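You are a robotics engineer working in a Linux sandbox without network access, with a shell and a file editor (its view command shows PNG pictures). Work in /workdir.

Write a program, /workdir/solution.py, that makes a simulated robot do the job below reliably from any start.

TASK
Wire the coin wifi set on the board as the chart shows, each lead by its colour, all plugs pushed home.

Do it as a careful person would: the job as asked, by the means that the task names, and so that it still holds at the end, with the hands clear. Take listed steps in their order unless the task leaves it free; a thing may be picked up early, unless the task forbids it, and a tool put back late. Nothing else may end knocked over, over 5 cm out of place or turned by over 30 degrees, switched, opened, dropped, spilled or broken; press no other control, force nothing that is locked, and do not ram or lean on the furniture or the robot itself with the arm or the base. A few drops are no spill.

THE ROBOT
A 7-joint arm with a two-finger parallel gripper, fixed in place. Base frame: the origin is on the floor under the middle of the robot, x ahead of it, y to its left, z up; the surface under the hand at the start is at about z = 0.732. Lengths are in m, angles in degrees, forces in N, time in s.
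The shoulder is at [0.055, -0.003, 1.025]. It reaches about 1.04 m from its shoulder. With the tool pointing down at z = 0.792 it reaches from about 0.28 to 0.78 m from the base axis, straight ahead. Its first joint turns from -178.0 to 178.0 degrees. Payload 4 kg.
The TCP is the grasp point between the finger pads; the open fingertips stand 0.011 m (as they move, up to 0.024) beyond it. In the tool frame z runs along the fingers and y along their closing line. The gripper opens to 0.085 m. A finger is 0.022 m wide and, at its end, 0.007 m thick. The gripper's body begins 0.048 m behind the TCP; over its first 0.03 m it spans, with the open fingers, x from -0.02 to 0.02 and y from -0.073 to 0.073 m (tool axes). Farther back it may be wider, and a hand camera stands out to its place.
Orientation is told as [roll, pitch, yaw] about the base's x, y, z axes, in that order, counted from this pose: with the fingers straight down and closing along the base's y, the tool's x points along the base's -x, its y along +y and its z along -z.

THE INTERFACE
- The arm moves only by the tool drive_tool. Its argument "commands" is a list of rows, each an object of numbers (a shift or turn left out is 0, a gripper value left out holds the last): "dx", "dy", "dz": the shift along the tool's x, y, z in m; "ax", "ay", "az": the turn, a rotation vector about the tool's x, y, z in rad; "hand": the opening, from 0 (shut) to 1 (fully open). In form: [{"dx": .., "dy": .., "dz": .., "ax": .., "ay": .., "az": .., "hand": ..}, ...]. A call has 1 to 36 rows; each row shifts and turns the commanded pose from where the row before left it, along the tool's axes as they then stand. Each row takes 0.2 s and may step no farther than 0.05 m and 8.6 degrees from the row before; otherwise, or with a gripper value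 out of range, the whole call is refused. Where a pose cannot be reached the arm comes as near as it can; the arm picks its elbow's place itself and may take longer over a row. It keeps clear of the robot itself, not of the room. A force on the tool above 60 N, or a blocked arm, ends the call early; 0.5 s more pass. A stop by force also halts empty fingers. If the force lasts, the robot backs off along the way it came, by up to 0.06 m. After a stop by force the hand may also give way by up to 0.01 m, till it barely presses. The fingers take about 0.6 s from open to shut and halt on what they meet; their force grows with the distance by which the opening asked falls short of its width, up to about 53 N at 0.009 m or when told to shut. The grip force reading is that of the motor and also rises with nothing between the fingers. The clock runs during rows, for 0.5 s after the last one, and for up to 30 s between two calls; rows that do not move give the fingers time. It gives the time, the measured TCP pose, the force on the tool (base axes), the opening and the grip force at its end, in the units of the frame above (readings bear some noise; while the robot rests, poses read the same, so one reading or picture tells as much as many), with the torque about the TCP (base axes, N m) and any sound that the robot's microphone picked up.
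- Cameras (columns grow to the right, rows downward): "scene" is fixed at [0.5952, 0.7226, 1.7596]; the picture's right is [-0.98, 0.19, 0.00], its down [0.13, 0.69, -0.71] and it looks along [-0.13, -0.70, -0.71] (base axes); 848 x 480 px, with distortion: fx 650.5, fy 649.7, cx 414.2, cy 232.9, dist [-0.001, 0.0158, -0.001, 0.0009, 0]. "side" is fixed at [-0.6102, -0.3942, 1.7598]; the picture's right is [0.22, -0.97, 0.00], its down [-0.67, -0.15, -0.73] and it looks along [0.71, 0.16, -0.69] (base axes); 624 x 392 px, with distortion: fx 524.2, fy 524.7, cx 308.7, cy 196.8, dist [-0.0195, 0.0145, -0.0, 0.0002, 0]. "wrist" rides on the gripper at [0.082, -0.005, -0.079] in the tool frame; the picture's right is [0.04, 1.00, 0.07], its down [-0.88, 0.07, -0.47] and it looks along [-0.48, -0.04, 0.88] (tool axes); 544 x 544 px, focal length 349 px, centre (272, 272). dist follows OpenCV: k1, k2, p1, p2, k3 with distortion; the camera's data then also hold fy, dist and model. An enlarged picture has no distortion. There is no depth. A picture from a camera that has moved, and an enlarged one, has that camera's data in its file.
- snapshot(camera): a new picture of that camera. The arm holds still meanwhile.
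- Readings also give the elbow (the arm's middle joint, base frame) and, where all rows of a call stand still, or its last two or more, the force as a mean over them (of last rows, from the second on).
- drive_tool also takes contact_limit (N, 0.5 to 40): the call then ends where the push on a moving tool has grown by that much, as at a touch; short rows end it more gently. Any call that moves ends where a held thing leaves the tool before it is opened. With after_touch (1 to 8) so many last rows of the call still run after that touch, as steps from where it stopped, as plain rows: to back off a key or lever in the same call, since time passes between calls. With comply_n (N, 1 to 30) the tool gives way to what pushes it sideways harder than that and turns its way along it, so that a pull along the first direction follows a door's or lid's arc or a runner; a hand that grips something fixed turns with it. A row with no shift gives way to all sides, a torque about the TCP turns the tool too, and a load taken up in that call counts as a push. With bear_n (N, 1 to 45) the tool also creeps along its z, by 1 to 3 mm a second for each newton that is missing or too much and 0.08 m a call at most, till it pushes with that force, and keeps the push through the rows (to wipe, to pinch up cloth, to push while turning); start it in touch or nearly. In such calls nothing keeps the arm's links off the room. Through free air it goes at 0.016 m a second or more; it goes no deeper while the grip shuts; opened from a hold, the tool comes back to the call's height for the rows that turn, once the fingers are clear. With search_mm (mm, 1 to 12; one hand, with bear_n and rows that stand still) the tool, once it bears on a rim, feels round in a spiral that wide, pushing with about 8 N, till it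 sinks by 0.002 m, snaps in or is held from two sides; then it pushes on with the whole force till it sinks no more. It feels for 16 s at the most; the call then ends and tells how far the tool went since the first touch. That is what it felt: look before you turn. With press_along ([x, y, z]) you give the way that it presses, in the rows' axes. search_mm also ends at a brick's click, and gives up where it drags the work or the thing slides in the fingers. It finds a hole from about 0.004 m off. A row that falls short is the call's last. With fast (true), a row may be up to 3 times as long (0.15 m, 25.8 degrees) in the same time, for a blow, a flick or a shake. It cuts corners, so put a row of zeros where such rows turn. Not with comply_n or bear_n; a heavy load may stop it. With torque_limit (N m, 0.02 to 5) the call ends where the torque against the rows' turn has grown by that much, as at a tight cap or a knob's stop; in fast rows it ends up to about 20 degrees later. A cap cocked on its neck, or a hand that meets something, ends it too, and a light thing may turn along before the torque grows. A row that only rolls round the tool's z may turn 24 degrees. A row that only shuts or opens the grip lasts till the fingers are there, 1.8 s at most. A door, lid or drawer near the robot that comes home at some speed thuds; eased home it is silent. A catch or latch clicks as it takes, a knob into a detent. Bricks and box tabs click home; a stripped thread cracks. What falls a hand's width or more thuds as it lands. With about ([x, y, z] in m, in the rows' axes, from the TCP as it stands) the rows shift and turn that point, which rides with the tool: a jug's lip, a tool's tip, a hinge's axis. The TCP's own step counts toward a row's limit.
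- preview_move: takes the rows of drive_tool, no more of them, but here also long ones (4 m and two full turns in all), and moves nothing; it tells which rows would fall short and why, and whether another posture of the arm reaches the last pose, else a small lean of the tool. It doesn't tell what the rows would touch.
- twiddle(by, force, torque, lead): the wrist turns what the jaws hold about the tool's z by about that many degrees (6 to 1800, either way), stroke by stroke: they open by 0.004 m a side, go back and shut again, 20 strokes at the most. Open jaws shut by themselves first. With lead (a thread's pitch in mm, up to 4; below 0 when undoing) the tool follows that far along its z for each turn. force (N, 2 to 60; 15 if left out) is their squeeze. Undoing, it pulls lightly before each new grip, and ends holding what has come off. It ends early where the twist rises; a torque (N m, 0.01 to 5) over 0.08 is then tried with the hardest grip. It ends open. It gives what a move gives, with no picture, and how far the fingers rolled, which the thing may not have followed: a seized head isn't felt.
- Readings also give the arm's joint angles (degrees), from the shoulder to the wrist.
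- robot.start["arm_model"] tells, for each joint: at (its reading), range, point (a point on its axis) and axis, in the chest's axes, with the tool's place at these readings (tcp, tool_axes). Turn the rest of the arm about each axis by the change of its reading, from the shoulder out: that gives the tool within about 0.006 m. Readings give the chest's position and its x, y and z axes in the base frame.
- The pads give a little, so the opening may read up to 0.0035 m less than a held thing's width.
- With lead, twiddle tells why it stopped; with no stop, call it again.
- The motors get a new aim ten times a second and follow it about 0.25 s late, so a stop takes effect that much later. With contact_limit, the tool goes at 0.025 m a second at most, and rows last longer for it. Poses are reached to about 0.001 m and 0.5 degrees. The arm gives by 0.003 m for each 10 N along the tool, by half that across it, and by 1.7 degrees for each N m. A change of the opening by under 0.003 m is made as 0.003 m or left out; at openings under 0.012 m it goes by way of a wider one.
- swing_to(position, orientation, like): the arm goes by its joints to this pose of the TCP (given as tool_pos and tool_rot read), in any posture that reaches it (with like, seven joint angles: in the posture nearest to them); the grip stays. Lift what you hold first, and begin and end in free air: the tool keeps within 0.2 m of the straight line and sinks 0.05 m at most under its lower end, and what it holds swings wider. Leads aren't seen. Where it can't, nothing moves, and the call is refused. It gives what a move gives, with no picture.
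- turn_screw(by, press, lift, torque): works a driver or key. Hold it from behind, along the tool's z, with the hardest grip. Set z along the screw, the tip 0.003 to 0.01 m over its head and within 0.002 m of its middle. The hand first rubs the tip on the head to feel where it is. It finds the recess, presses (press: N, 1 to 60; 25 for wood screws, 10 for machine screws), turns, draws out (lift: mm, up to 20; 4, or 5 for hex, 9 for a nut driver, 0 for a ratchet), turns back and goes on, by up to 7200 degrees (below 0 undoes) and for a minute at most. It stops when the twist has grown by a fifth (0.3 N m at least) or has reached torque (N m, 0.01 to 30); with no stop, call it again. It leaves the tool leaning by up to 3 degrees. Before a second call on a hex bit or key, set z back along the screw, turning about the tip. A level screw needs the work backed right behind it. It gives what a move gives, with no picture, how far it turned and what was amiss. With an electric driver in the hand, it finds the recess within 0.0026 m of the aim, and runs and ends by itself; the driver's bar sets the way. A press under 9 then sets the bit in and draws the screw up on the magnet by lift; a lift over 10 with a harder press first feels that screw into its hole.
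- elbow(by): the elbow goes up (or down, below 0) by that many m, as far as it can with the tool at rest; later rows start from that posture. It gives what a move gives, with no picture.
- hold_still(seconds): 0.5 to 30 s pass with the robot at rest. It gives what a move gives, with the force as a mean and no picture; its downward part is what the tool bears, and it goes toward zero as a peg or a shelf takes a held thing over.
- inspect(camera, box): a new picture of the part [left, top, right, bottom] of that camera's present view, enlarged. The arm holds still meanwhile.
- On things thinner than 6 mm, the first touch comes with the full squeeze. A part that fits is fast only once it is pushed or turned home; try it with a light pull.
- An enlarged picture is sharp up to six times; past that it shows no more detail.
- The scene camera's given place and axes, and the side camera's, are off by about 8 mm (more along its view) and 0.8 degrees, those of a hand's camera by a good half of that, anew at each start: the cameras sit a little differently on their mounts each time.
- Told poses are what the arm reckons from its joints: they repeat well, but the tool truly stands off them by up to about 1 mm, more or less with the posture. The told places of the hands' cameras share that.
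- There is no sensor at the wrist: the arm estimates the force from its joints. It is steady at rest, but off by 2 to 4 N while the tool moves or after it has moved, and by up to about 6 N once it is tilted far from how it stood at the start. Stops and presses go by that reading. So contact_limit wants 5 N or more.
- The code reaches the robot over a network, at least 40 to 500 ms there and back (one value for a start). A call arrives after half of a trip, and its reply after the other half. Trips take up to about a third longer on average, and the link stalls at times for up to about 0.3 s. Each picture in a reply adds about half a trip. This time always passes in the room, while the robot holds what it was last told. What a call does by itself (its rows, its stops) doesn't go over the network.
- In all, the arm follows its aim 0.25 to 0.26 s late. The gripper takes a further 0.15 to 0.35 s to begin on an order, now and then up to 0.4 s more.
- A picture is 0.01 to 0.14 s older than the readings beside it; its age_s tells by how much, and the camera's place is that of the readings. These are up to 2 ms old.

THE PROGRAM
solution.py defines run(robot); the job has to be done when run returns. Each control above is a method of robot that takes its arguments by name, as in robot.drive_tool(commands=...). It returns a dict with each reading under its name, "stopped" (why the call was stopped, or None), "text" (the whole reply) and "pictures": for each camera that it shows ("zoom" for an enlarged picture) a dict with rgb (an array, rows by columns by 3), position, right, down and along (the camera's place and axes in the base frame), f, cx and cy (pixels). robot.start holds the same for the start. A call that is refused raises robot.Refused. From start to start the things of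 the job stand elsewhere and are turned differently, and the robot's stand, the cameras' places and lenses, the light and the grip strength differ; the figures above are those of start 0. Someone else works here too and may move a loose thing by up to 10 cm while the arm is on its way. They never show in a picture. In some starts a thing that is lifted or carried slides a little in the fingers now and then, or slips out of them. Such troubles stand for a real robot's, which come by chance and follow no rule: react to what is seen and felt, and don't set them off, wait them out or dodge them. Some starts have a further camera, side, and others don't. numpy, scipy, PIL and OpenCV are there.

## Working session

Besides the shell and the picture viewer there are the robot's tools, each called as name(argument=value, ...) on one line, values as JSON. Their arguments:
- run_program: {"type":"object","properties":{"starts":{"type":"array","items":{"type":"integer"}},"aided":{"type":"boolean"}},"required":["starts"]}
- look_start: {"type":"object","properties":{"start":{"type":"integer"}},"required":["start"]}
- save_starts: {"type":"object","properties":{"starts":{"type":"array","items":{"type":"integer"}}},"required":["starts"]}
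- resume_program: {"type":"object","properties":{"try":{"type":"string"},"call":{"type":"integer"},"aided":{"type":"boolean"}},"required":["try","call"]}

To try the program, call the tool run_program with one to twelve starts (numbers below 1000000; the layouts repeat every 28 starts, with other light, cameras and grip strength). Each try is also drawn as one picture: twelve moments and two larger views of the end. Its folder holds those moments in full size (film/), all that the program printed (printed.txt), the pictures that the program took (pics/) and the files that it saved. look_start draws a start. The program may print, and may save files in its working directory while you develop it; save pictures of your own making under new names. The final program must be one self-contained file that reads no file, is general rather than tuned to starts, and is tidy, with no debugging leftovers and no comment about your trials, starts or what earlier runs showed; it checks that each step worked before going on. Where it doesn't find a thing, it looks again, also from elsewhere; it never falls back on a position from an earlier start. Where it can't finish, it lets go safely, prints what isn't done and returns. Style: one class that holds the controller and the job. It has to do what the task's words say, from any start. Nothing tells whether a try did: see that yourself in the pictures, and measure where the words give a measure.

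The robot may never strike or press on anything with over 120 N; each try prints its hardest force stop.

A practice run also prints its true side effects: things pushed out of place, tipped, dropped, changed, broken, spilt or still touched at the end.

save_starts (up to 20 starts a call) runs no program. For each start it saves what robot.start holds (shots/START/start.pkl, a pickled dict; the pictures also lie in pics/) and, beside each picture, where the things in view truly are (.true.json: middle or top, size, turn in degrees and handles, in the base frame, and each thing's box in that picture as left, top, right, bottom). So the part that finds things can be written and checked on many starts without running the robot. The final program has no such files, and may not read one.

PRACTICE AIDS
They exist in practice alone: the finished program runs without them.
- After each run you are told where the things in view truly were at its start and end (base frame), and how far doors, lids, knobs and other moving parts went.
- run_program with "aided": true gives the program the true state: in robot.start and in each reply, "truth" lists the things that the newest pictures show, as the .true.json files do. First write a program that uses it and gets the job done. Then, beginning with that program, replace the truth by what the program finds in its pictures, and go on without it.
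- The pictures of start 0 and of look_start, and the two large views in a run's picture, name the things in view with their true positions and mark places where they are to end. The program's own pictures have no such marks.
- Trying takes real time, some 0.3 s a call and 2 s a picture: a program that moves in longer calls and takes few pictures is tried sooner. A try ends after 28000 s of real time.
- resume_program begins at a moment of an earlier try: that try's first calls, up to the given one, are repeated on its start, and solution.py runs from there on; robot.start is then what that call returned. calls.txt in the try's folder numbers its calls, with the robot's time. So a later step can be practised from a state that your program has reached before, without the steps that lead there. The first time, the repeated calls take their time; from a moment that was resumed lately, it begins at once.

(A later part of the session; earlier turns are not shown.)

```bash
cd /workdir && wc -l parts/*.py dev/*.py && cat parts/p0_head.py parts/p1_motion.py parts/p2_camera.py
```

```text
   110 parts/p0_head.py
   106 parts/p1_motion.py
    53 parts/p2_camera.py
   177 parts/p3_board.py
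   255 parts/p4_leads.py
   160 parts/p5_plan.py
   196 parts/p6_job.py
    39 dev/ba0.py
    75 dev/base.py
    47 dev/boards.py
    34 dev/e1.py
    36 dev/e2.py
    52 dev/e3.py
    43 dev/e3lib.py
    40 dev/e4.py
    28 dev/grip.py
   600 dev/main.py
    16 dev/mont.py
    12 dev/o_cal.py
    12 dev/o_fit.py
    13 dev/o_hue.py
     8 dev/o_mask.py
    17 dev/o_spot.py
    22 dev/off.py
    36 dev/ortho0.py
    25 dev/ortho1.py
    33 dev/t_collect.py
  2245 total
"""Wires the coin wifi set: seven leads, fourteen plugs, each pushed home in its socket."""
import itertools
from types import SimpleNamespace as Record

import cv2
import numpy as np
from scipy.optimize import least_squares, minimize
from scipy.spatial import cKDTree
from scipy.spatial.transform import Rotation

MM = 1e-3
X, Y, Z = np.eye(3)
TOOL_DOWN = np.diag([-1.0, 1.0, -1.0])

# The board's frame: x from the router to the aerial, y away from the robot, z up from the table.
# Devices (mm): middle along x, width, depth, height of the top.
DEVICES = {
    "router": (-284.7, 126.0, 101.5, 42.5),
    "supply": (-142.0, 121.0, 91.5, 52.0),
    "controller": (0.0, 121.0, 116.0, 39.7),
    "injector": (123.0, 86.5, 116.0, 39.7),
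    "coin": (232.1, 86.5, 111.0, 61.5),
    "aerial": (337.9, 76.5, 120.5, 46.0),
}
# Sockets (mm from the middle of their device) and the kind of plug that each takes.
SOCKETS = {
    "router LAN": (-29.6, -22.0, "rj45"),
    "router 12V": (34.4, -22.0, "barrel"),
    "supply 12VA": (-41.4, -18.0, "barrel"),
    "supply 5V": (0.0, -18.0, "usb-a"),
    "supply 12VB": (41.4, -18.0, "barrel"),
    "controller WAN": (-41.4, -31.7, "rj45"),
    "controller LAN": (0.0, -31.7, "rj45"),
    "controller COIN": (41.4, -31.7, "jack"),
    "controller 5V": (-29.6, 16.6, "usb-c"),
    "injector DATA": (-21.7, -31.7, "rj45"),
    "injector OUT": (21.7, -31.7, "rj45"),
    "injector 12V": (0.0, 16.6, "barrel"),
    "coin PULSE": (0.0, -29.6, "jack"),
    "aerial LAN": (0.0, -33.6, "rj45"),
}
# The chart: the two sockets of each lead.
CHART = {
    "white": ("supply 5V", "controller 5V"),
    "orange": ("supply 12VB", "injector 12V"),
    "red": ("supply 12VA", "router 12V"),
    "green": ("controller LAN", "injector DATA"),
    "purple": ("coin PULSE", "controller COIN"),
    "yellow": ("injector OUT", "aerial LAN"),
    "blue": ("router LAN", "controller WAN"),
}
LENGTHS = {"white": 0.222, "orange": 0.33, "red": 0.222, "green": 0.222, "purple": 0.31, "yellow": 0.31, "blue": 0.407}
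# Colours of the leads: range of hue, and the mix of red, green and blue in which each stands out.
HUES = {
    "white": (0, 360, (0, 0, 1)),
    "orange": (12, 39, (1, 0, -1)),
    "red": (-30, 12, (1, -1, 0)),
    "green": (85, 175, (-1, 1, 0)),
    "purple": (245, 315, (0, -1, 1)),
    "yellow": (39, 80, (0, 1, -1)),
    "blue": (185, 245, (-1, 0, 1)),
}
# Plugs (mm): width, thickness and edge radius of the body, then width, thickness and length of the tip.
PLUGS = {
    "rj45": (15.0, 12.0, 2.0, 11.8, 8.2, 12.3),
    "barrel": (11.0, 11.0, 5.5, 5.5, 5.5, 9.5),
    "jack": (10.0, 10.0, 5.0, 3.5, 3.5, 13.5),
    "usb-a": (15.7, 8.7, 2.0, 12.0, 4.5, 8.5),
    "usb-c": (12.2, 7.8, 2.0, 8.3, 2.5, 6.2),
}
ROUND = ("barrel", "jack")
BODY, BOOT, CABLE = 22.5 * MM, 9 * MM, 3.8 * MM
BEZEL = (22.0, 19.0)
LINKS = (0.4208, 0.3143, 0.3095)
TABLE_HEIGHT = 0.732
Setback = RuntimeError


def unit(v):
    v = np.asarray(v, float)
    return v / np.maximum(np.linalg.norm(v, axis=-1, keepdims=True), 1e-12)


def spin(vector):
    return Rotation.from_rotvec(vector).as_matrix()


def turn(axis, degrees):
    return spin(np.multiply.outer(np.radians(degrees), axis))


def heading(v):
    return np.degrees(np.arctan2(v[1], v[0]))


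class Wiring:
    """The controller and the job."""

    def __init__(self, robot):
        self.robot = robot
        model = robot.start["arm_model"]
        self.shoulder = np.array(robot.start["chest position"]) + np.array(model["point"][0]) * [1, 1, 0]
        self.mount = np.zeros(6)
        self.read(robot.start)
        wrist = self.view(robot.start["pictures"]["wrist"])
        self.eye_offset = self.R.T @ (wrist.eye - self.p)
        self.eye_axes = self.R.T @ wrist.axes
        self.focal, self.frame_size = wrist.f, len(wrist.rgb)
        self.shapes = {kind: self.plug_parts(kind) for kind in PLUGS}
        self.seated, self.extents, self.failed = set(), {}, []

    # ------------------------------------------------------------------ moving

    def read(self, reply):
        self.reply = reply
        self.p = np.array(reply["tool_pos"])
        self.R = Rotation.from_euler("xyz", reply["tool_rot"], degrees=True).as_matrix() @ TOOL_DOWN
        self.joints = np.array(reply["joint angles"])
        self.force = np.array(reply["wrist_force"])
        self.width = reply["gripper_width"]
        return reply

    def rows(self, poses, step=0.048, angle=8.5):
        """Rows that lead from the present pose through the given ones."""
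        rows, p0, R0 = [], self.p, self.R
        for p, R in poses:
            w = Rotation.from_matrix(R0.T @ R).as_rotvec()
            count = int(max(np.linalg.norm(p - p0) / step, np.degrees(np.linalg.norm(w)) / angle)) + 1
            for i in range(count):
                shift = (R0 @ spin(w * i / count)).T @ (p - p0)
                rows.append(dict(zip(("dx", "dy", "dz", "ax", "ay", "az"), (np.r_[shift, w] / count).tolist())))
            p0, R0 = p, R
        return rows

    def drive(self, rows, **options):
        """Runs the rows; tells whether they ran to their end."""
        for i in range(0, len(rows), 36):
            if self.read(self.robot.drive_tool(commands=rows[i:i + 36], **options))["stopped"]:
                return False
        return True

    def move(self, p, R=None, settle=0, step=0.045, **options):
        return self.drive(self.rows([(p, self.R if R is None else R)], step) + [{}] * settle, **options)

    def postures(self, p, R):
        """Joint angles with the elbow up, for both ways of the wrist, and the wrist's distance."""
        upper, fore, hand = LINKS
        w = p - hand * R[..., 2] - self.shoulder
        reach = np.linalg.norm(w, axis=-1)
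        q4 = np.arccos(np.clip((reach ** 2 - upper ** 2 - fore ** 2) / (2 * upper * fore), -1, 1))
        q1 = np.arctan2(w[..., 1], w[..., 0])
        q2 = np.arccos(w[..., 2] / reach) - np.arctan2(fore * np.sin(q4), upper + fore * np.cos(q4))
        M = turn(Y, -np.degrees(q2 + q4)) @ turn(Z, -np.degrees(q1)) @ R * [-1, -1, 1]
        ways = [np.stack([q1, q2, 0 * q1, q4, -np.arctan2(s * M[..., 1, 2], s * M[..., 0, 2]),
                          s * np.arccos(np.clip(M[..., 2, 2], -1, 1)),
                          -np.arctan2(s * M[..., 2, 1], -s * M[..., 2, 0])], -1) for s in (1, -1)]
        return np.degrees(ways), reach

    def align(self, p, R):
        for _ in range(4):
            self.move(p, R, settle=1)
            if np.linalg.norm(self.p - p) < 0.45 * MM:
                break
        return np.linalg.norm(self.p - p) < 2 * MM and Rotation.from_matrix(self.R.T @ R).magnitude() < 0.03

    def grip(self, opening):
        self.drive([dict(hand=min(1.0, opening / 0.085)), {}, {}])

    def roll(self, p, R):
        """The tool's lean from straight down, and its roll: zero with the camera turned away from the base."""
        lean = unit(np.cross(R[:, 2], Z)) * np.arccos(np.clip(-R[2, 2], -1, 1))
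        outward = spin(-lean) @ R[:, 0]
        return lean, (heading(outward) - heading(p - self.shoulder) + 180) % 360 - 180

    def present_roll(self):
        roll = self.roll(self.p, self.R)[1]
        return roll + 360 * round((self.joints[4] + self.joints[6] - roll) / 360)

    def route(self, corners, R0, roll0, R1, roll1, step=0.04, angle=7.5):
        """Poses along a line of corners, in which lean and roll change evenly."""
        lean0, lean1 = self.roll(corners[0], R0)[0], self.roll(corners[-1], R1)[0]
        yaw0, yaw1 = (roll + heading(p - self.shoulder) + 180 for roll, p in ((roll0, corners[0]), (roll1, corners[-1])))
        marks = np.r_[0, np.cumsum(np.linalg.norm(np.diff(corners, axis=0), axis=1) + 1e-9)]
        count = int(max(marks[-1] / step, np.hypot(yaw1 - yaw0, np.degrees(np.linalg.norm(lean1 - lean0))) / angle)) + 1
        return [(np.array([np.interp(t * marks[-1], marks, values) for values in np.transpose(corners)]),
                 spin(lean0 + t * (lean1 - lean0)) @ turn(Z, yaw0 + t * (yaw1 - yaw0)) @ TOOL_DOWN)
                for t in np.arange(1, count + 1) / count]

    def reachable(self, poses):
        picked = [poses[i] for i in np.unique(np.linspace(0, len(poses) - 1, 34).round().astype(int))]
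        try:
            return "would fall short" not in self.robot.preview_move(commands=self.rows(picked, 4, 180))
        except self.robot.Refused:
            return False

    def swing(self, p, R, roll):
        like = min(self.postures(p, R)[0], key=lambda q: abs(q[4]) + abs(q[4] + q[6] - roll))
        angles = Rotation.from_matrix(R @ TOOL_DOWN).as_euler("xyz", degrees=True)
        try:
            self.read(self.robot.swing_to(position=p.tolist(), orientation=angles.tolist(), like=like.tolist()))
        except self.robot.Refused:
            return False
        return True

    def travel(self, p, R, roll=None):
        """Takes the empty hand through free air, and by the joints if the arm has wound itself up."""
        roll = self.roll(p, R)[1] if roll is None else roll
        for _ in range(2):
            poses = self.route([self.p, p], self.R, self.present_roll(), R, roll)
            wound = abs(self.joints[2]) > 60 or abs(self.joints[4]) > 110 or not self.reachable(poses)
            if wound and min(self.p[2], p[2]) > TABLE_HEIGHT + 0.16 and self.swing(p, R, roll):
                poses = [(p, R)]
            self.drive(self.rows(poses) + [{}, {}])
            if np.linalg.norm(self.p - p) < 0.01 and Rotation.from_matrix(self.R.T @ R).magnitude() < 0.05:
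                return True
        return False

    # ------------------------------------------------------------------ seeing

    def view(self, picture, mount=np.zeros(6)):
        axes = np.stack([picture["right"], picture["down"], picture["along"]], 1)
        return Record(rgb=picture["rgb"], f=picture["f"], centre=np.array([picture["cx"], picture["cy"]]) - 0.5,
                      eye=picture["position"] + axes @ mount[3:], axes=axes @ spin(mount[:3]),
                      p=self.p, R=self.R, width=self.width)

    @staticmethod
    def project(view, points):
        d = (points - view.eye) @ view.axes
        return view.centre + view.f * d[..., :2] / np.maximum(d[..., 2:], 1e-6)

    @staticmethod
    def rays(view, pixels):
        d = (np.asarray(pixels, float) - view.centre) / view.f
        return unit(d @ view.axes[:, :2].T + view.axes[:, 2])

    @staticmethod
    def sample(image, pixels):
        """Values of the image at these pixels, and which of them lie inside it."""
        flat = pixels.reshape(-1, 2).astype(np.float32)
        padded = np.resize(flat, (len(flat) // 1024 + 1, min(1024, len(flat)), 2))
        values = cv2.remap(image, padded, None, cv2.INTER_LINEAR).reshape(-1, *image.shape[2:])[:len(flat)]
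        inside = ((pixels >= 0) & (pixels <= np.array(image.shape[1::-1]) - 1)).all(-1)
        return values.reshape(pixels.shape[:-1] + image.shape[2:]), inside

    def picture(self, target=None, span=None):
        """A wrist picture: the whole view, or enlarged to so many metres round the target."""
        if target is None:
            return self.view(self.robot.snapshot(camera="wrist")["pictures"]["wrist"], self.mount)
        size = self.frame_size
        d = (target - self.p - self.R @ self.eye_offset) @ (self.R @ self.eye_axes)
        half = int(np.clip(self.focal * span / d[2], size / 6, size) / 2)
        u, v = np.clip(size / 2 + self.focal * d[:2] / d[2], half, size - half).astype(int).tolist()
        reply = self.robot.inspect(camera="wrist", box=[u - half, v - half, u + half, v + half])
        return self.view(reply["pictures"]["zoom"], self.mount)

    def look(self, target, eye, roll=0.0):
        """Brings the wrist camera to the eye point, with the target in the part of its view that is free."""
        outward = unit((target - self.shoulder) * [1, 1, 0])
        for _ in range(12):
            along = unit(target - eye)
            right = unit(np.cross(along, turn(Z, roll) @ outward))
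            R = np.stack([right, np.cross(along, right), along], 1) @ turn(X, -10.0) @ self.eye_axes.T
            R = Rotation.from_matrix(R).as_matrix()
            p = eye - R @ self.eye_offset
            (joints, _), reach = self.postures(p, R)
            if reach < 0.71 and joints[1] > -12 and joints[3] < 135 and joints[5] < 108:
                break
            eye = eye + outward * (0.015 if joints[1] <= -12 or joints[3] >= 135 else -0.015)
        return self.travel(p, R)
```

```bash
cd /workdir && cat parts/p3_board.py
```

```text
    # ------------------------------------------------------------------ the board

    def outline_contrast(self, views, pose):
        """How well the edges of the six device tops show for the board at (x, y, heading, scale)."""
        along = np.linspace(-0.45, 0.45, 7)[:, None]
        points = np.array([[[x, 0, h] + (along * np.cross(out, Z) + out / 2) * [w, d, 0] * pose[3] + side * 4 * out
                            for x, w, d, h in DEVICES.values() for out in (X, -X, Y, -Y)] for side in (-1, 1)])
        points = [pose[0], pose[1], TABLE_HEIGHT] + points * MM @ turn(Z, pose[2]).T
        total = 0.0
        for view in views:
            colours, inside = self.sample(view.rgb, self.project(view, points))
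            step = np.diff(np.log(colours + 15.0), axis=0)[0] * inside.all(0)[..., None]
            total += np.minimum(np.linalg.norm(step.mean(1), axis=-1), 0.9).sum()
        return total

    def spot_board(self, views):
        """The board's rough pose, from the blue controller and the row of boxes beside it."""
        grid = np.stack(np.meshgrid(np.arange(-0.4, 1, 0.004), np.arange(-1, 1, 0.004), TABLE_HEIGHT + 0.04), -1)[:, :, 0]
        poses = []
        for view in views:
            colours = self.sample(view.rgb, self.project(view, grid))[0].astype(float)
            blueness = (colours[..., 2] - colours[..., 0]) / (colours.sum(-1) + 20)
            for level in (0.15, 0.24):
                mask = cv2.morphologyEx((blueness > level).astype(np.uint8), cv2.MORPH_CLOSE, np.ones((5, 5)))
                count, labels = cv2.connectedComponents(cv2.morphologyEx(mask, cv2.MORPH_OPEN, np.ones((5, 5))))
                for blob in (grid[labels == k] for k in range(1, count)):
                    x, y, _ = blob.mean(0)
                    new = all(np.hypot(x - pose[0], y - pose[1]) > 0.004 for pose in poses)
                    if new and 300 < len(blob) < 2500 and 0.4 < np.hypot(x, y) < 0.9:
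                        poses += [np.array([x, y, np.degrees(np.arctan2(y, x)) + a, 1]) for a in range(-130, -49, 2)]
        poses.sort(key=lambda pose: -self.outline_contrast(views, pose))
        spread = np.vstack([np.zeros(4), np.diag([0.012, 0.012, 1.7, -0.02])])
        fits = [minimize(lambda q: -self.outline_contrast(views, q), pose, method="Nelder-Mead",
                         options=dict(initial_simplex=pose + spread, maxfev=150)) for pose in poses[:4]]
        if not fits:
            return False
        x, y, yaw, self.scale = min(fits, key=lambda fit: fit.fun).x
        self.origin, self.axes = np.array([x, y, TABLE_HEIGHT]), turn(Z, yaw)
        return True

    def place(self, x, y, z):
        return self.origin + self.axes @ [x, y, z]

    def fit_mount(self, views):
        """Finds how the wrist camera truly sits, so that rays to the same feature meet, and corrects the views."""
        sift = cv2.SIFT_create(700, enable_precise_upscale=True)
        features = [sift.detectAndCompute(cv2.cvtColor(view.rgb, cv2.COLOR_RGB2GRAY), None) for view in views]
        index, sights = [], []
        for i, j in itertools.combinations(range(len(views)), 2):
            if 0.03 < np.linalg.norm(views[i].eye - views[j].eye) < 0.33 and min(len(features[k][0]) for k in (i, j)) > 2:
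                for best, second in cv2.BFMatcher().knnMatch(features[i][1], features[j][1], k=2):
                    if best.distance < 0.7 * second.distance:
                        index.append((i, j))
                        sights.append([self.rays(views[k], features[k][0][n].pt) @ views[k].axes
                                       for k, n in ((i, best.queryIdx), (j, best.trainIdx))])
        index, sights = np.array(index), np.array(sights)
        axes, eyes = np.array([view.axes for view in views]), np.array([view.eye for view in views])

        def meet(mount):
            rays = ((axes @ spin(mount[:3]))[index] @ sights[..., None])[..., 0]
            starts = (eyes + axes @ mount[3:])[index]
            normal, base = np.cross(rays[:, 0], rays[:, 1]), starts[:, 1] - starts[:, 0]
            depth = (np.cross(base, rays[:, 1]) * normal).sum(1) / (normal ** 2).sum(1)
            return (base * unit(normal)).sum(1) / MM, starts[:, 0, 2] + depth * rays[:, 0, 2]

        gap, height = meet(self.mount)
        keep = (abs(gap) < 15) & (abs(height - TABLE_HEIGHT - 0.05) < 0.1)
        index, sights = index[keep], sights[keep]
        for softness in (1.5, 0.25):
            self.mount = least_squares(lambda m: meet(m)[0], self.mount, loss="cauchy", f_scale=softness, x_scale=MM).x
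        for view in views:
            view.eye, view.axes = view.eye + view.axes @ self.mount[3:], view.axes @ spin(self.mount[:3])

    def plan_view(self, view, middle, half, pitch):
        """The picture redrawn as seen from above on the level of a point, in the board's axes."""
        x, y = (np.arange(-round(h / pitch), round(h / pitch) + 1) * pitch for h in half)
        points = middle + x[None, :, None] * self.axes[:, 0] + y[:, None, None] * self.axes[:, 1]
        return np.sqrt(self.sample(view.rgb, self.project(view, points))[0].astype(np.float32))

    @staticmethod
    def box_contrast(image, half_x, half_y, cap):
        """For every pixel, how sharply a box of this size round it stands out on all four sides."""
        total = 0
        for axis, reach, length in ((1, half_x, half_y), (0, half_y, half_x)):
            size = 2 * int(0.75 * length) + 1
            slope = cv2.blur(np.gradient(image, axis=axis), (1, size) if axis else (size, 1))
            edge = np.log1p(np.linalg.norm(slope, axis=-1) / cap)
            total = total + np.roll(edge, round(reach), axis) + np.roll(edge, -round(reach), axis)
        return total

    def top_level(self, name, views):
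        """The height at which the pictures of a device's top agree."""
        x, w, d, h = np.array(DEVICES[name]) * MM

        def agreement(level):
            middle = np.r_[self.place(x, 0, 0)[:2], level]
            tops = [self.plan_view(view, middle, (w / 2 - 0.008, d / 2 - 0.008), 0.6 * MM).sum(-1) for view in views]
            return np.corrcoef([(top - cv2.GaussianBlur(top, (0, 0), 8)).ravel() for top in tops]).sum()

        level = TABLE_HEIGHT + h
        for span, step in ((0.02, 0.002), (0.0018, 0.0002)):
            level = max(level + np.arange(-span, span + step / 2, step), key=agreement)
        return level

    def bezel_map(self, middle, views, reach, pitch):
        """How clearly a socket's frame shows at each place round this point."""
        image = np.mean([self.plan_view(view, middle, (0.013 + reach, 0.012 + reach), pitch) for view in views], 0)
        half = np.array(BEZEL) * MM * self.scale / pitch / 2
        score = self.box_contrast(cv2.GaussianBlur(image, (0, 0), 1.5), *half, 0.03)
        (row, column), n = np.array(score.shape) // 2, round(reach / pitch)
        return score[row - n:row + n + 1, column - n:column + n + 1]

    def fit_bezel(self, middle, views, reach):
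        score = self.bezel_map(middle, views, reach, 0.2 * MM)
        _, peak, _, where = cv2.minMaxLoc(score)
        return middle + self.axes[:, :2] @ (np.array(where) - len(score) // 2) * 0.2 * MM, peak

    def fit_board(self, close):
        """Places the board and every socket from the enlarged pictures of each device."""
        tops = {name: self.top_level(name, views) for name, views in close.items()}
        owners = [socket.split()[0] for socket in SOCKETS]
        middles = np.array([[DEVICES[name][0], 0, 0] for name in owners]) * MM
        offsets = np.array([[x, y, 0] for x, y, _ in SOCKETS.values()]) * MM

        def layout(change):
            """The sockets for a board that is shifted along x and y, turned and sized."""
            local = middles + change[..., None, 3:] * offsets
            local = local + change[..., None, 2:3] * np.cross(Z, local) + change[..., None, :3] * [1, 1, 0]
            return self.origin * [1, 1, 0] + local @ self.axes.T + np.outer([tops[name] for name in owners], Z)

        self.scale, steps = 0.975, np.arange(-0.015, 0.0151, 0.00125)
        rough = layout(np.array([0, 0, 0, self.scale]))
        maps = [self.bezel_map(point, close[name], 0.024, 0.6 * MM) for point, name in zip(rough, owners)]
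        shifts, peaks = np.array(list(itertools.product(steps, steps, 2 * steps))), []
        for size in np.arange(0.93, 1.04, 0.02):
            changes = np.c_[shifts, np.full(len(shifts), size)]
            pixels = (layout(changes) - rough) @ self.axes[:, :2] / (0.6 * MM) + 40
            score = sum(self.sample(image, pixels[:, k])[0] for k, image in enumerate(maps))
            peaks.append((score.max(), changes[score.argmax()].tolist()))
        best = np.array(max(peaks)[1])
        self.scale = best[3]
        found = np.array([self.fit_bezel(point, close[name], 2 * MM)[0] for point, name in zip(layout(best), owners)])
        best = least_squares(lambda q: (layout(q) - found).ravel() / MM, best, loss="soft_l1", f_scale=0.3).x
        agree = np.linalg.norm(found - layout(best), axis=1) < MM
        self.sockets = dict(zip(SOCKETS, np.where(agree[:, None], found, layout(best))))
        self.note = (found - layout(best)) @ self.axes
        table = np.median([tops[name] - DEVICES[name][3] * MM * best[3] for name in DEVICES])
        self.origin, self.axes, self.scale = np.r_[self.place(*best[:3])[:2], table], self.axes @ spin(best[2] * Z), best[3]
        return agree.sum() >= 10

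    def find_board(self):
        """Finds the board, calibrates the wrist camera on it and measures the sockets."""
        views = [self.view(picture) for picture in self.robot.start["pictures"].values()]
        self.drive([dict(hand=0.3)])
        for bearing in (None, -25, 15, -65):
            if bearing is None and self.spot_board(views):
                target = self.origin
            else:
                target = turn(Z, bearing or 0) @ [0.65, 0, TABLE_HEIGHT]
            self.look(target, target * [0.8, 0.8, 1] + 0.58 * Z)
            views.append(self.picture())
            if not self.spot_board(views):
                continue
            self.mount, wide, close = np.zeros(6), [], {name: [] for name in DEVICES}
            for k, pair in enumerate(zip(list(DEVICES)[::2], list(DEVICES)[1::2])):
                x = np.mean([DEVICES[name][0] for name in pair]) * MM
                for side, back in ((-1, 0.03), (0, 0.14), (1, 0.03)):
                    self.look(self.place(x, 0, 0.045), self.place(x + 0.11 * side, -back, 0.33), 30 * side * (-1) ** k)
                    wide.append(self.picture())
                    for name in pair:
                        close[name].append(self.picture(self.place(DEVICES[name][0] * MM, 0, 0.045), 0.17))
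            self.fit_mount(wide + sum(close.values(), []))
            if self.spot_board(wide) and self.fit_board(close):
                return True
            views = wide[1::3]
        return False
```

```bash
cd /workdir && cat parts/p4_leads.py
```

```text
    # ------------------------------------------------------------------ finding leads

    @staticmethod
    def hand_boxes(width):
        """Boxes in the tool's frame that hold the fingers, the gripper, its cameras and the wrist."""
        half = width / MM / 2
        boxes = [((-x, x), sorted((side * half, side * (half + y))), z) for side in (1, -1) for x, y, z in
                 ((11, 6.5, (13.5, 23.5)), (11, 13, (-12, 13.5)), (19, 24, (-30, -12)), (19, 42, (-48, -30)))]
        boxes += [((-20, 20), (-70, 70), (-78, -48)), ((-40, 40), (-60, 60), (-100, -78)),
                  ((-44, 44), (-44, 44), (-310, -100)), ((68, 112), (-23, 13), (-115, -75)),
                  ((-60, -33), (-20, 20), (-135, -85)), ((40, 80), (-46, 46), (-175, -125))]
        return np.array(boxes) * MM

    def board_boxes(self):
        """Boxes in the board's frame: the six devices, then the plate."""
        boxes = [((x - w * self.scale / 2, x + w * self.scale / 2), (-d * self.scale / 2, d * self.scale / 2),
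                  (0, h * self.scale)) for x, w, d, h in DEVICES.values()]
        return np.array(boxes + [((-365, 395), (-72, 72), (0, 14))]) * MM

    def outline(self, view, boxes, origin, axes):
        mask = np.zeros(view.rgb.shape[:2], np.uint8)
        for box in boxes:
            corners = origin + np.array(list(itertools.product(*box))) @ axes.T
            if ((corners - view.eye) @ view.axes[:, 2]).min() > 0.01:
                cv2.fillConvexPoly(mask, cv2.convexHull(self.project(view, corners).astype(np.int32)), 1)
        return mask > 0

    def local(self, points):
        return (points - self.origin) @ self.axes

    def paint(self, view):
        """Gives the view a layer for each lead: 200 on the lead, 100 off it, 0 where it could not be told."""
        rgb = cv2.GaussianBlur(view.rgb.astype(np.float32), (0, 0), 0.7)
        hue, saturation, value = cv2.split(cv2.cvtColor(rgb, cv2.COLOR_RGB2HSV))
        per_mm = MM * view.f / (view.eye[2] - self.origin[2])
        coarse = cv2.resize(view.rgb, None, fx=0.4 / per_mm, fy=0.4 / per_mm, interpolation=cv2.INTER_AREA)
        ground = cv2.resize(cv2.medianBlur(coarse, 19), rgb.shape[1::-1]).astype(np.float32)
        hand = self.outline(view, self.hand_boxes(view.width)[:9] + [-MM, MM], view.p, view.R)
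        boxes = self.board_boxes() + [-1.5 * MM, 1.5 * MM]
        devices, controller, plate = (self.outline(view, part, self.origin, self.axes)
                                      for part in (boxes[:6], boxes[2:3], boxes[6:] + [-3 * MM, 3 * MM]))
        plate &= ~devices & ~hand
        timber = np.percentile(rgb[plate], 70, axis=0) if plate.any() else np.zeros(3)
        glare = (value > 248) & (hue > 25) & (hue < 70) & (saturation > 0.12)
        window = np.ones((int(9 * per_mm) | 1,) * 2, np.uint8)
        masks, clear = {}, {}
        for colour, (low, high, mix) in HUES.items():
            seen = ~(hand | (devices if colour == "white" else controller if colour == "blue" else False))
            if colour == "white":
                fits = (saturation < 0.27) & (rgb[..., 0] > 1.1 * np.minimum(ground[..., 0], 215))
            else:
                fits = ((hue - low) % 360 < high - low) & (saturation * value > 30) & ~glare
                fits &= saturation > (0.17 if colour in ("purple", "green") else 0.3)
            lift = rgb @ np.float32(mix) - np.maximum(ground @ np.float32(mix), np.where(plate, timber @ mix, -20))
            peak = cv2.dilate(lift * (fits & seen), window)
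            masks[colour], clear[colour] = fits & seen & (peak > 40) & (lift > 0.42 * peak), seen
        gaps = [cv2.distanceTransform((~masks[colour]).astype(np.uint8), cv2.DIST_L2, 3) for colour in ("orange", "yellow")]
        glare &= (np.minimum(*gaps) < 7 * per_mm) & (np.abs(rgb - ground).max(-1) > 35)
        masks["orange"] |= glare & (gaps[0] < gaps[1])
        masks["yellow"] |= glare & (gaps[0] >= gaps[1])
        view.layers = {colour: (100 * masks[colour] + 100 * clear[colour]).astype(np.uint8) for colour in HUES}
        return view

    def join(self, tiles):
        """One painted view from several enlarged parts of the same sight."""
        view = Record(**vars(tiles[0]))
        size = int(1.6 * self.frame_size)
        view.f, view.centre, view.tiles = 1.6 * self.focal, np.full(2, size / 2), tiles
        warps = [np.c_[np.eye(2) * view.f / tile.f, view.centre - tile.centre * view.f / tile.f] for tile in tiles]
        view.layers = {colour: np.max([cv2.warpAffine(tile.layers.pop(colour), warp, (size, size))
                                       for tile, warp in zip(tiles, warps)], 0) for colour in HUES}
        return view

    def shows(self, view, colour, points):
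        """Whether the points have the lead's colour in a view, and whether they can be seen there."""
        values = self.sample(view.layers[colour], self.project(view, points))[0] * np.float32(0.01)
        return np.maximum(values - 1, 0), np.minimum(values, 1)

    def floor(self, points):
        """The height of the table, plate or device under these points."""
        flat, boxes = self.local(points)[..., None, :2], self.board_boxes()
        over = ((flat > boxes[:, :2, 0]) & (flat < boxes[:, :2, 1])).all(-1)
        return self.origin[2] + (over * boxes[:, 2, 1]).max(-1)

    def trace(self, views, colour):
        """Points in space that have the lead's colour in all views that show them."""
        found = [np.zeros((0, 3))]
        for view in views:
            stride = max(1, int(1.8 * MM * view.f / (view.eye[2] - self.origin[2])))
            pixels = np.argwhere(view.layers[colour][::stride, ::stride] > 150)[:, ::-1] * stride
            rays = self.rays(view, pixels)[:, None]
            levels = self.origin[2] + np.arange(1.5, 130, 2.0)[:, None] * MM
            points = (view.eye + rays * (levels - view.eye[2]) / rays[..., 2:]).reshape(-1, 3)
            x, y, z = self.local(points).T
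            points = points[(abs(x) < 0.5) & (y > -0.42) & (y < 0.12) & ((z < 0.03) | (((abs(x) > 0.39) | (y > -0.17)) & (y < 0.09)))]
            if len(points):
                hits, sights = np.sum([self.shows(other, colour, points) for other in views], 0)
                found.append(points[(hits > 1.5) & (hits > 0.8 * sights)])
        points = np.unique(np.round(np.vstack(found) / (1.5 * MM)), axis=0) * 1.5 * MM
        return points[points[:, 2] > self.floor(points)]

    def plug_score(self, views, colour, kind, middles, axes):
        """How much the lead's colour looks like a plug's body with a cable behind it and nothing round it."""
        width, thickness, _, _, _, tip = PLUGS[kind]
        inner, outer = 0.17 * (width + thickness), width / 2 + 3.2
        front = 14.5 + (tip if colour == "white" else 0)
        marks = np.array([(t, s, 0.09 if s else 0.02) for t in (-9, -4.5, 0, 4.5, 9) for s in (-inner, 0, inner)]
                         + [(t, 0, 0.1) for t in (-14, -18, -22, -26)]
                         + [(t, s, -0.06) for t in (-8, 0, 8) for s in (-outer, outer)]
                         + [(t, s, -0.06) for t in (-15, -21) for s in (-5, 5)]
                         + [(t, s, -0.07) for t in (front, front + 4) for s in (-inner, 0, inner)])
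        total = weight = 0
        for view in views:
            across = unit(np.cross(axes, middles - view.eye))
            points = middles[..., None, :] + MM * (marks[:, :1] * axes[..., None, :] + marks[:, 1:2] * across[..., None, :])
            hits, sights = self.shows(view, colour, points)
            shown = sights.mean(-1) > 0.7
            total, weight = total + shown * (hits @ marks[:, 2]), weight + shown
        return total / np.maximum(weight, 2.2) / 1.4

    def spot_plugs(self, views, colour, kinds, points):
        """The loose plugs of a lead, the most plug-like first."""
        points = points[points[:, 2] < self.floor(points) + 0.06]
        if len(points) == 0:
            return []
        bulk = cKDTree(points).query_ball_point(points, 5 * MM, return_length=True)
        directions = np.array([turn(Z, yaw) @ turn(Y, dip) @ X for dip in range(-40, 81, 20) for yaw in range(0, 360, 12)])
        random, plugs = np.random.default_rng(0), []
        while bulk.max() > 45 and len(plugs) < 14:
            seed = points[bulk.argmax()]
            bulk[np.linalg.norm(points - seed, axis=1) < 0.016] = 0
            for kind in kinds:
                axes = np.repeat(directions, 5, 0)
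                middles = seed + axes * np.resize([-8, -4, 0, 4, 8], len(axes))[:, None] * MM
                for spread in (1.0, 0.7, 0.45, 0.3, 0.0):
                    aloft = np.clip(middles[:, 2] - self.floor(middles) - 0.006, 0, 0.04)
                    score = self.plug_score(views, colour, kind, middles, axes) - 0.05 * abs(axes[:, 2]) - 2 * aloft
                    best = np.repeat(np.argsort(-score)[:12], 25)
                    middles = middles[best] + random.normal(0, 2.2 * MM * spread, (len(best), 3))
                    axes = unit(axes[best] + random.normal(0, 0.13 * spread, (len(best), 3)))
                plugs.append(Record(colour=colour, kind=kind, middle=middles.mean(0), axis=unit(axes.mean(0)), score=score.max()))
        plugs.sort(key=lambda plug: -plug.score)
        return [plug for i, plug in enumerate(plugs)
                if plug.score > 0.45 and all(np.linalg.norm(plug.middle - other.middle) > 0.02 for other in plugs[:i])]

    @staticmethod
    def plug_parts(kind):
        """Corner points of body, boot, cable and tip in a plug's frame: x to the tip, y along its width."""
        width, thickness, radius, tip_width, tip_thickness, tip = np.array(PLUGS[kind]) * MM
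        angles = np.radians(np.arange(9, 360, 18))
        circle = np.c_[np.cos(angles), np.sin(angles)]

        def ring(x, w, t, r):
            return np.c_[np.full(len(circle), x), np.sign(circle) * [w / 2 - r, t / 2 - r] + r * circle]

        ease = 0.3 * MM if width == thickness else radius
        body = [ring(end * (BODY / 2 - ease * (1 - s)), width - 2 * ease * (1 - c), thickness - 2 * ease * (1 - c),
                     radius - ease * (1 - c)) for end in (1, -1) for s, c in ((0, 1), (0.707, 0.707), (1, 0))]
        rounds = [ring(-BODY / 2 - x, d, d, d / 2) for x, d in ((0, 7.2 * MM), (BOOT, 5.3 * MM), (BOOT - MM, CABLE), (2 * BOOT, CABLE))]
        nose = [ring(BODY / 2 + x, tip_width, tip_thickness, tip_width / 2 if width == thickness else 0) for x in (0, tip)]
        return [np.vstack(part) for part in (body, rounds[:2], rounds[2:], nose)]

    def silhouette(self, view, plug):
        """Points along the outline of a plug's coloured parts in a view, with their outward directions."""
        parts = [plug.middle + self.scale * part @ plug.axes.T for part in self.shapes[plug.kind]]
        pixels = [self.project(view, part).astype(np.float32) for part in parts]
        hulls = [cv2.convexHull(part, returnPoints=False)[:, 0] for part in pixels]
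        tip_hides = plug.colour == "white" or plug.axes[:, 0] @ (plug.middle - view.eye) < 0
        points, normals = [], []
        for k, others in ((0, [1, 2, 3] if tip_hides else [1, 2]), (1, [0, 2])):
            loop = parts[k][np.r_[hulls[k], hulls[k][0]]]
            edges = np.diff(loop, axis=0)
            outward = np.cross(edges, unit(loop[1:] - view.eye))
            lengths = np.r_[0, np.cumsum(np.linalg.norm(outward, axis=1))]
            where = np.interp(np.arange(0, lengths[-1] - 1e-5, 0.8 * MM), lengths, np.arange(len(lengths)))
            index = where.astype(int)
            spots = loop[index] + (where - index)[:, None] * edges[index]
            shown, flat = np.ones(len(spots), bool), self.project(view, spots)[:, None]
            for corners in (pixels[j][hulls[j]] for j in others):
                sides, spokes = np.roll(corners, -1, 0) - corners, flat - corners
                shown &= (sides[:, 0] * spokes[..., 1] - sides[:, 1] * spokes[..., 0]).min(1) < 0
            points.append(spots[shown])
            normals.append(unit(outward[index[shown]]))
        return np.vstack(points), np.vstack(normals)

    def tint(self, view, colour):
        """An image that is high on the lead's colour, in light and in shade."""
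        rgb = cv2.GaussianBlur(view.rgb.astype(np.float32), (0, 0), 1.2)
        rgb[self.outline(view, self.hand_boxes(view.width)[:9], view.p, view.R)] = np.nan
        if colour == "white":
            return np.log(rgb[..., 2] + 25) / 3
        return rgb @ np.float32(HUES[colour][2]) / (rgb.max(-1) + 40)

    def snap_outline(self, views, tints, plug, reaches, slack):
        """Moves a plug's model onto the edges in the pictures; slack tells how far each of its six values may go."""
        plug, moved = Record(**vars(plug)), np.zeros(6)
        for reach in reaches:
            offsets, effects, gaps, strengths = np.arange(-reach - 0.3, reach + 0.31, 0.1), [], [], []
            for view, tint in zip(views, tints):
                points, normals = self.silhouette(view, plug)
                profile, inside = self.sample(tint, self.project(view, points[:, None] + MM * offsets[:, None] * normals[:, None]))
                shown = (inside & ~np.isnan(profile))[:, abs(offsets) < 0.55].all(1)
                points, normals = points[shown], normals[shown]
                fall = np.nan_to_num((profile[:, :-6] - profile[:, 6:]) * inside[:, 6:])[shown]
                best = (fall * (1 - 0.4 * (offsets[3:-3] / reach) ** 2)).argmax(1)
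                arm, normals = (points - plug.middle) @ plug.axes / MM, normals @ plug.axes
                effects.append(np.c_[normals, np.cross(arm, normals)])
                gaps.append(offsets[3 + best])
                strengths.append(np.clip(fall[np.arange(len(best)), best] / 0.2, 0, 1))
            effect, gap, strength = np.vstack(effects), np.concatenate(gaps), np.concatenate(strengths)
            step = np.zeros(6)
            for _ in range(5):
                weight = strength / (1 + ((gap - effect @ step) / (0.2 * reach)) ** 2)
                step = np.linalg.solve(effect.T * weight @ effect + np.diag(slack ** -2), effect.T @ (weight * gap) - moved / slack ** 2)
            moved += step
            plug.middle, plug.axes = plug.middle + plug.axes @ step[:3] * MM, plug.axes @ spin(step[3:])
        plug.axis, plug.fit = plug.axes[:, 0], np.sum(strength / (1 + ((gap - effect @ step) / 0.25) ** 2)) / max(len(gap), 12)
        return plug

    def fit_plug(self, views, guess, kinds):
        """The plug's exact pose and kind, from enlarged pictures."""
        tints, across = [self.tint(view, guess.colour) for view in views], unit(np.cross(Z, guess.axis))
        level, fits = np.stack([guess.axis, across, np.cross(guess.axis, across)], 1), []
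        for kind in kinds:
            for roll in (0,) if kind in ROUND else (0, 30, 60, 90, -60, -30):
                plug = Record(colour=guess.colour, kind=kind, middle=guess.middle, axes=level @ turn(X, roll))
                fits.append(self.snap_outline(views, tints, plug, (4, 3, 2, 1.2, 0.8, 0.8), np.array([9, 9, 9, 0.3, 0.5, 0.5])))
        return max(fits, key=lambda plug: plug.fit + 0.03 * abs(plug.axes[2, 2]))

    def survey(self, low, high, y=-0.14):
        """Pictures of a stretch of the table from several sides, and the points of every lead in it."""
        stops = np.linspace(low - 0.15, high + 0.15, 3 + 2 * int((high - low) / 0.3))
        if abs(self.local(self.p)[0] - stops[-1]) < abs(self.local(self.p)[0] - stops[0]):
            stops = stops[::-1]
        views = []
        for k, stop in enumerate(stops):
            x = np.clip(stop, min(low + 0.12, (low + high) / 2), max(high - 0.12, (low + high) / 2))
            target = self.place(x, y, 0)
            eye = self.place(np.clip(stop, x - 0.15, x + 0.15), y + (0.15 if k % 2 else -0.03), 0.42)
            self.look(target, eye, 0.7 * (heading(self.axes[:, 1]) - heading(target - self.shoulder)))
            views += [self.paint(self.picture(self.place(x + side, y, 0), 0.38)) for side in (-0.12, 0.12)]
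        return views, {colour: self.trace(views, colour) for colour in CHART}

    def measure(self, guess):
        """Looks closely at a plug from three sides: its exact pose, and the leads round it."""
        across = unit(np.cross(Z, guess.axis))
        along = np.cross(across, Z) * np.sign(np.cross(across, Z) @ (self.place(0, -0.2, 0) - guess.middle))
        across *= np.sign(across @ (self.p - guess.middle))
        views = []
        for side in (0.11 * across - 0.02 * along, 0.09 * along, -0.11 * across - 0.02 * along):
            self.look(guess.middle, guess.middle + side + 0.3 * Z)
            views.append(self.paint(self.picture(guess.middle, 0.11)))
        kinds = sorted({SOCKETS[socket][2] for socket in CHART[guess.colour] if socket not in self.seated})
        return self.fit_plug(views, guess, kinds), views
```

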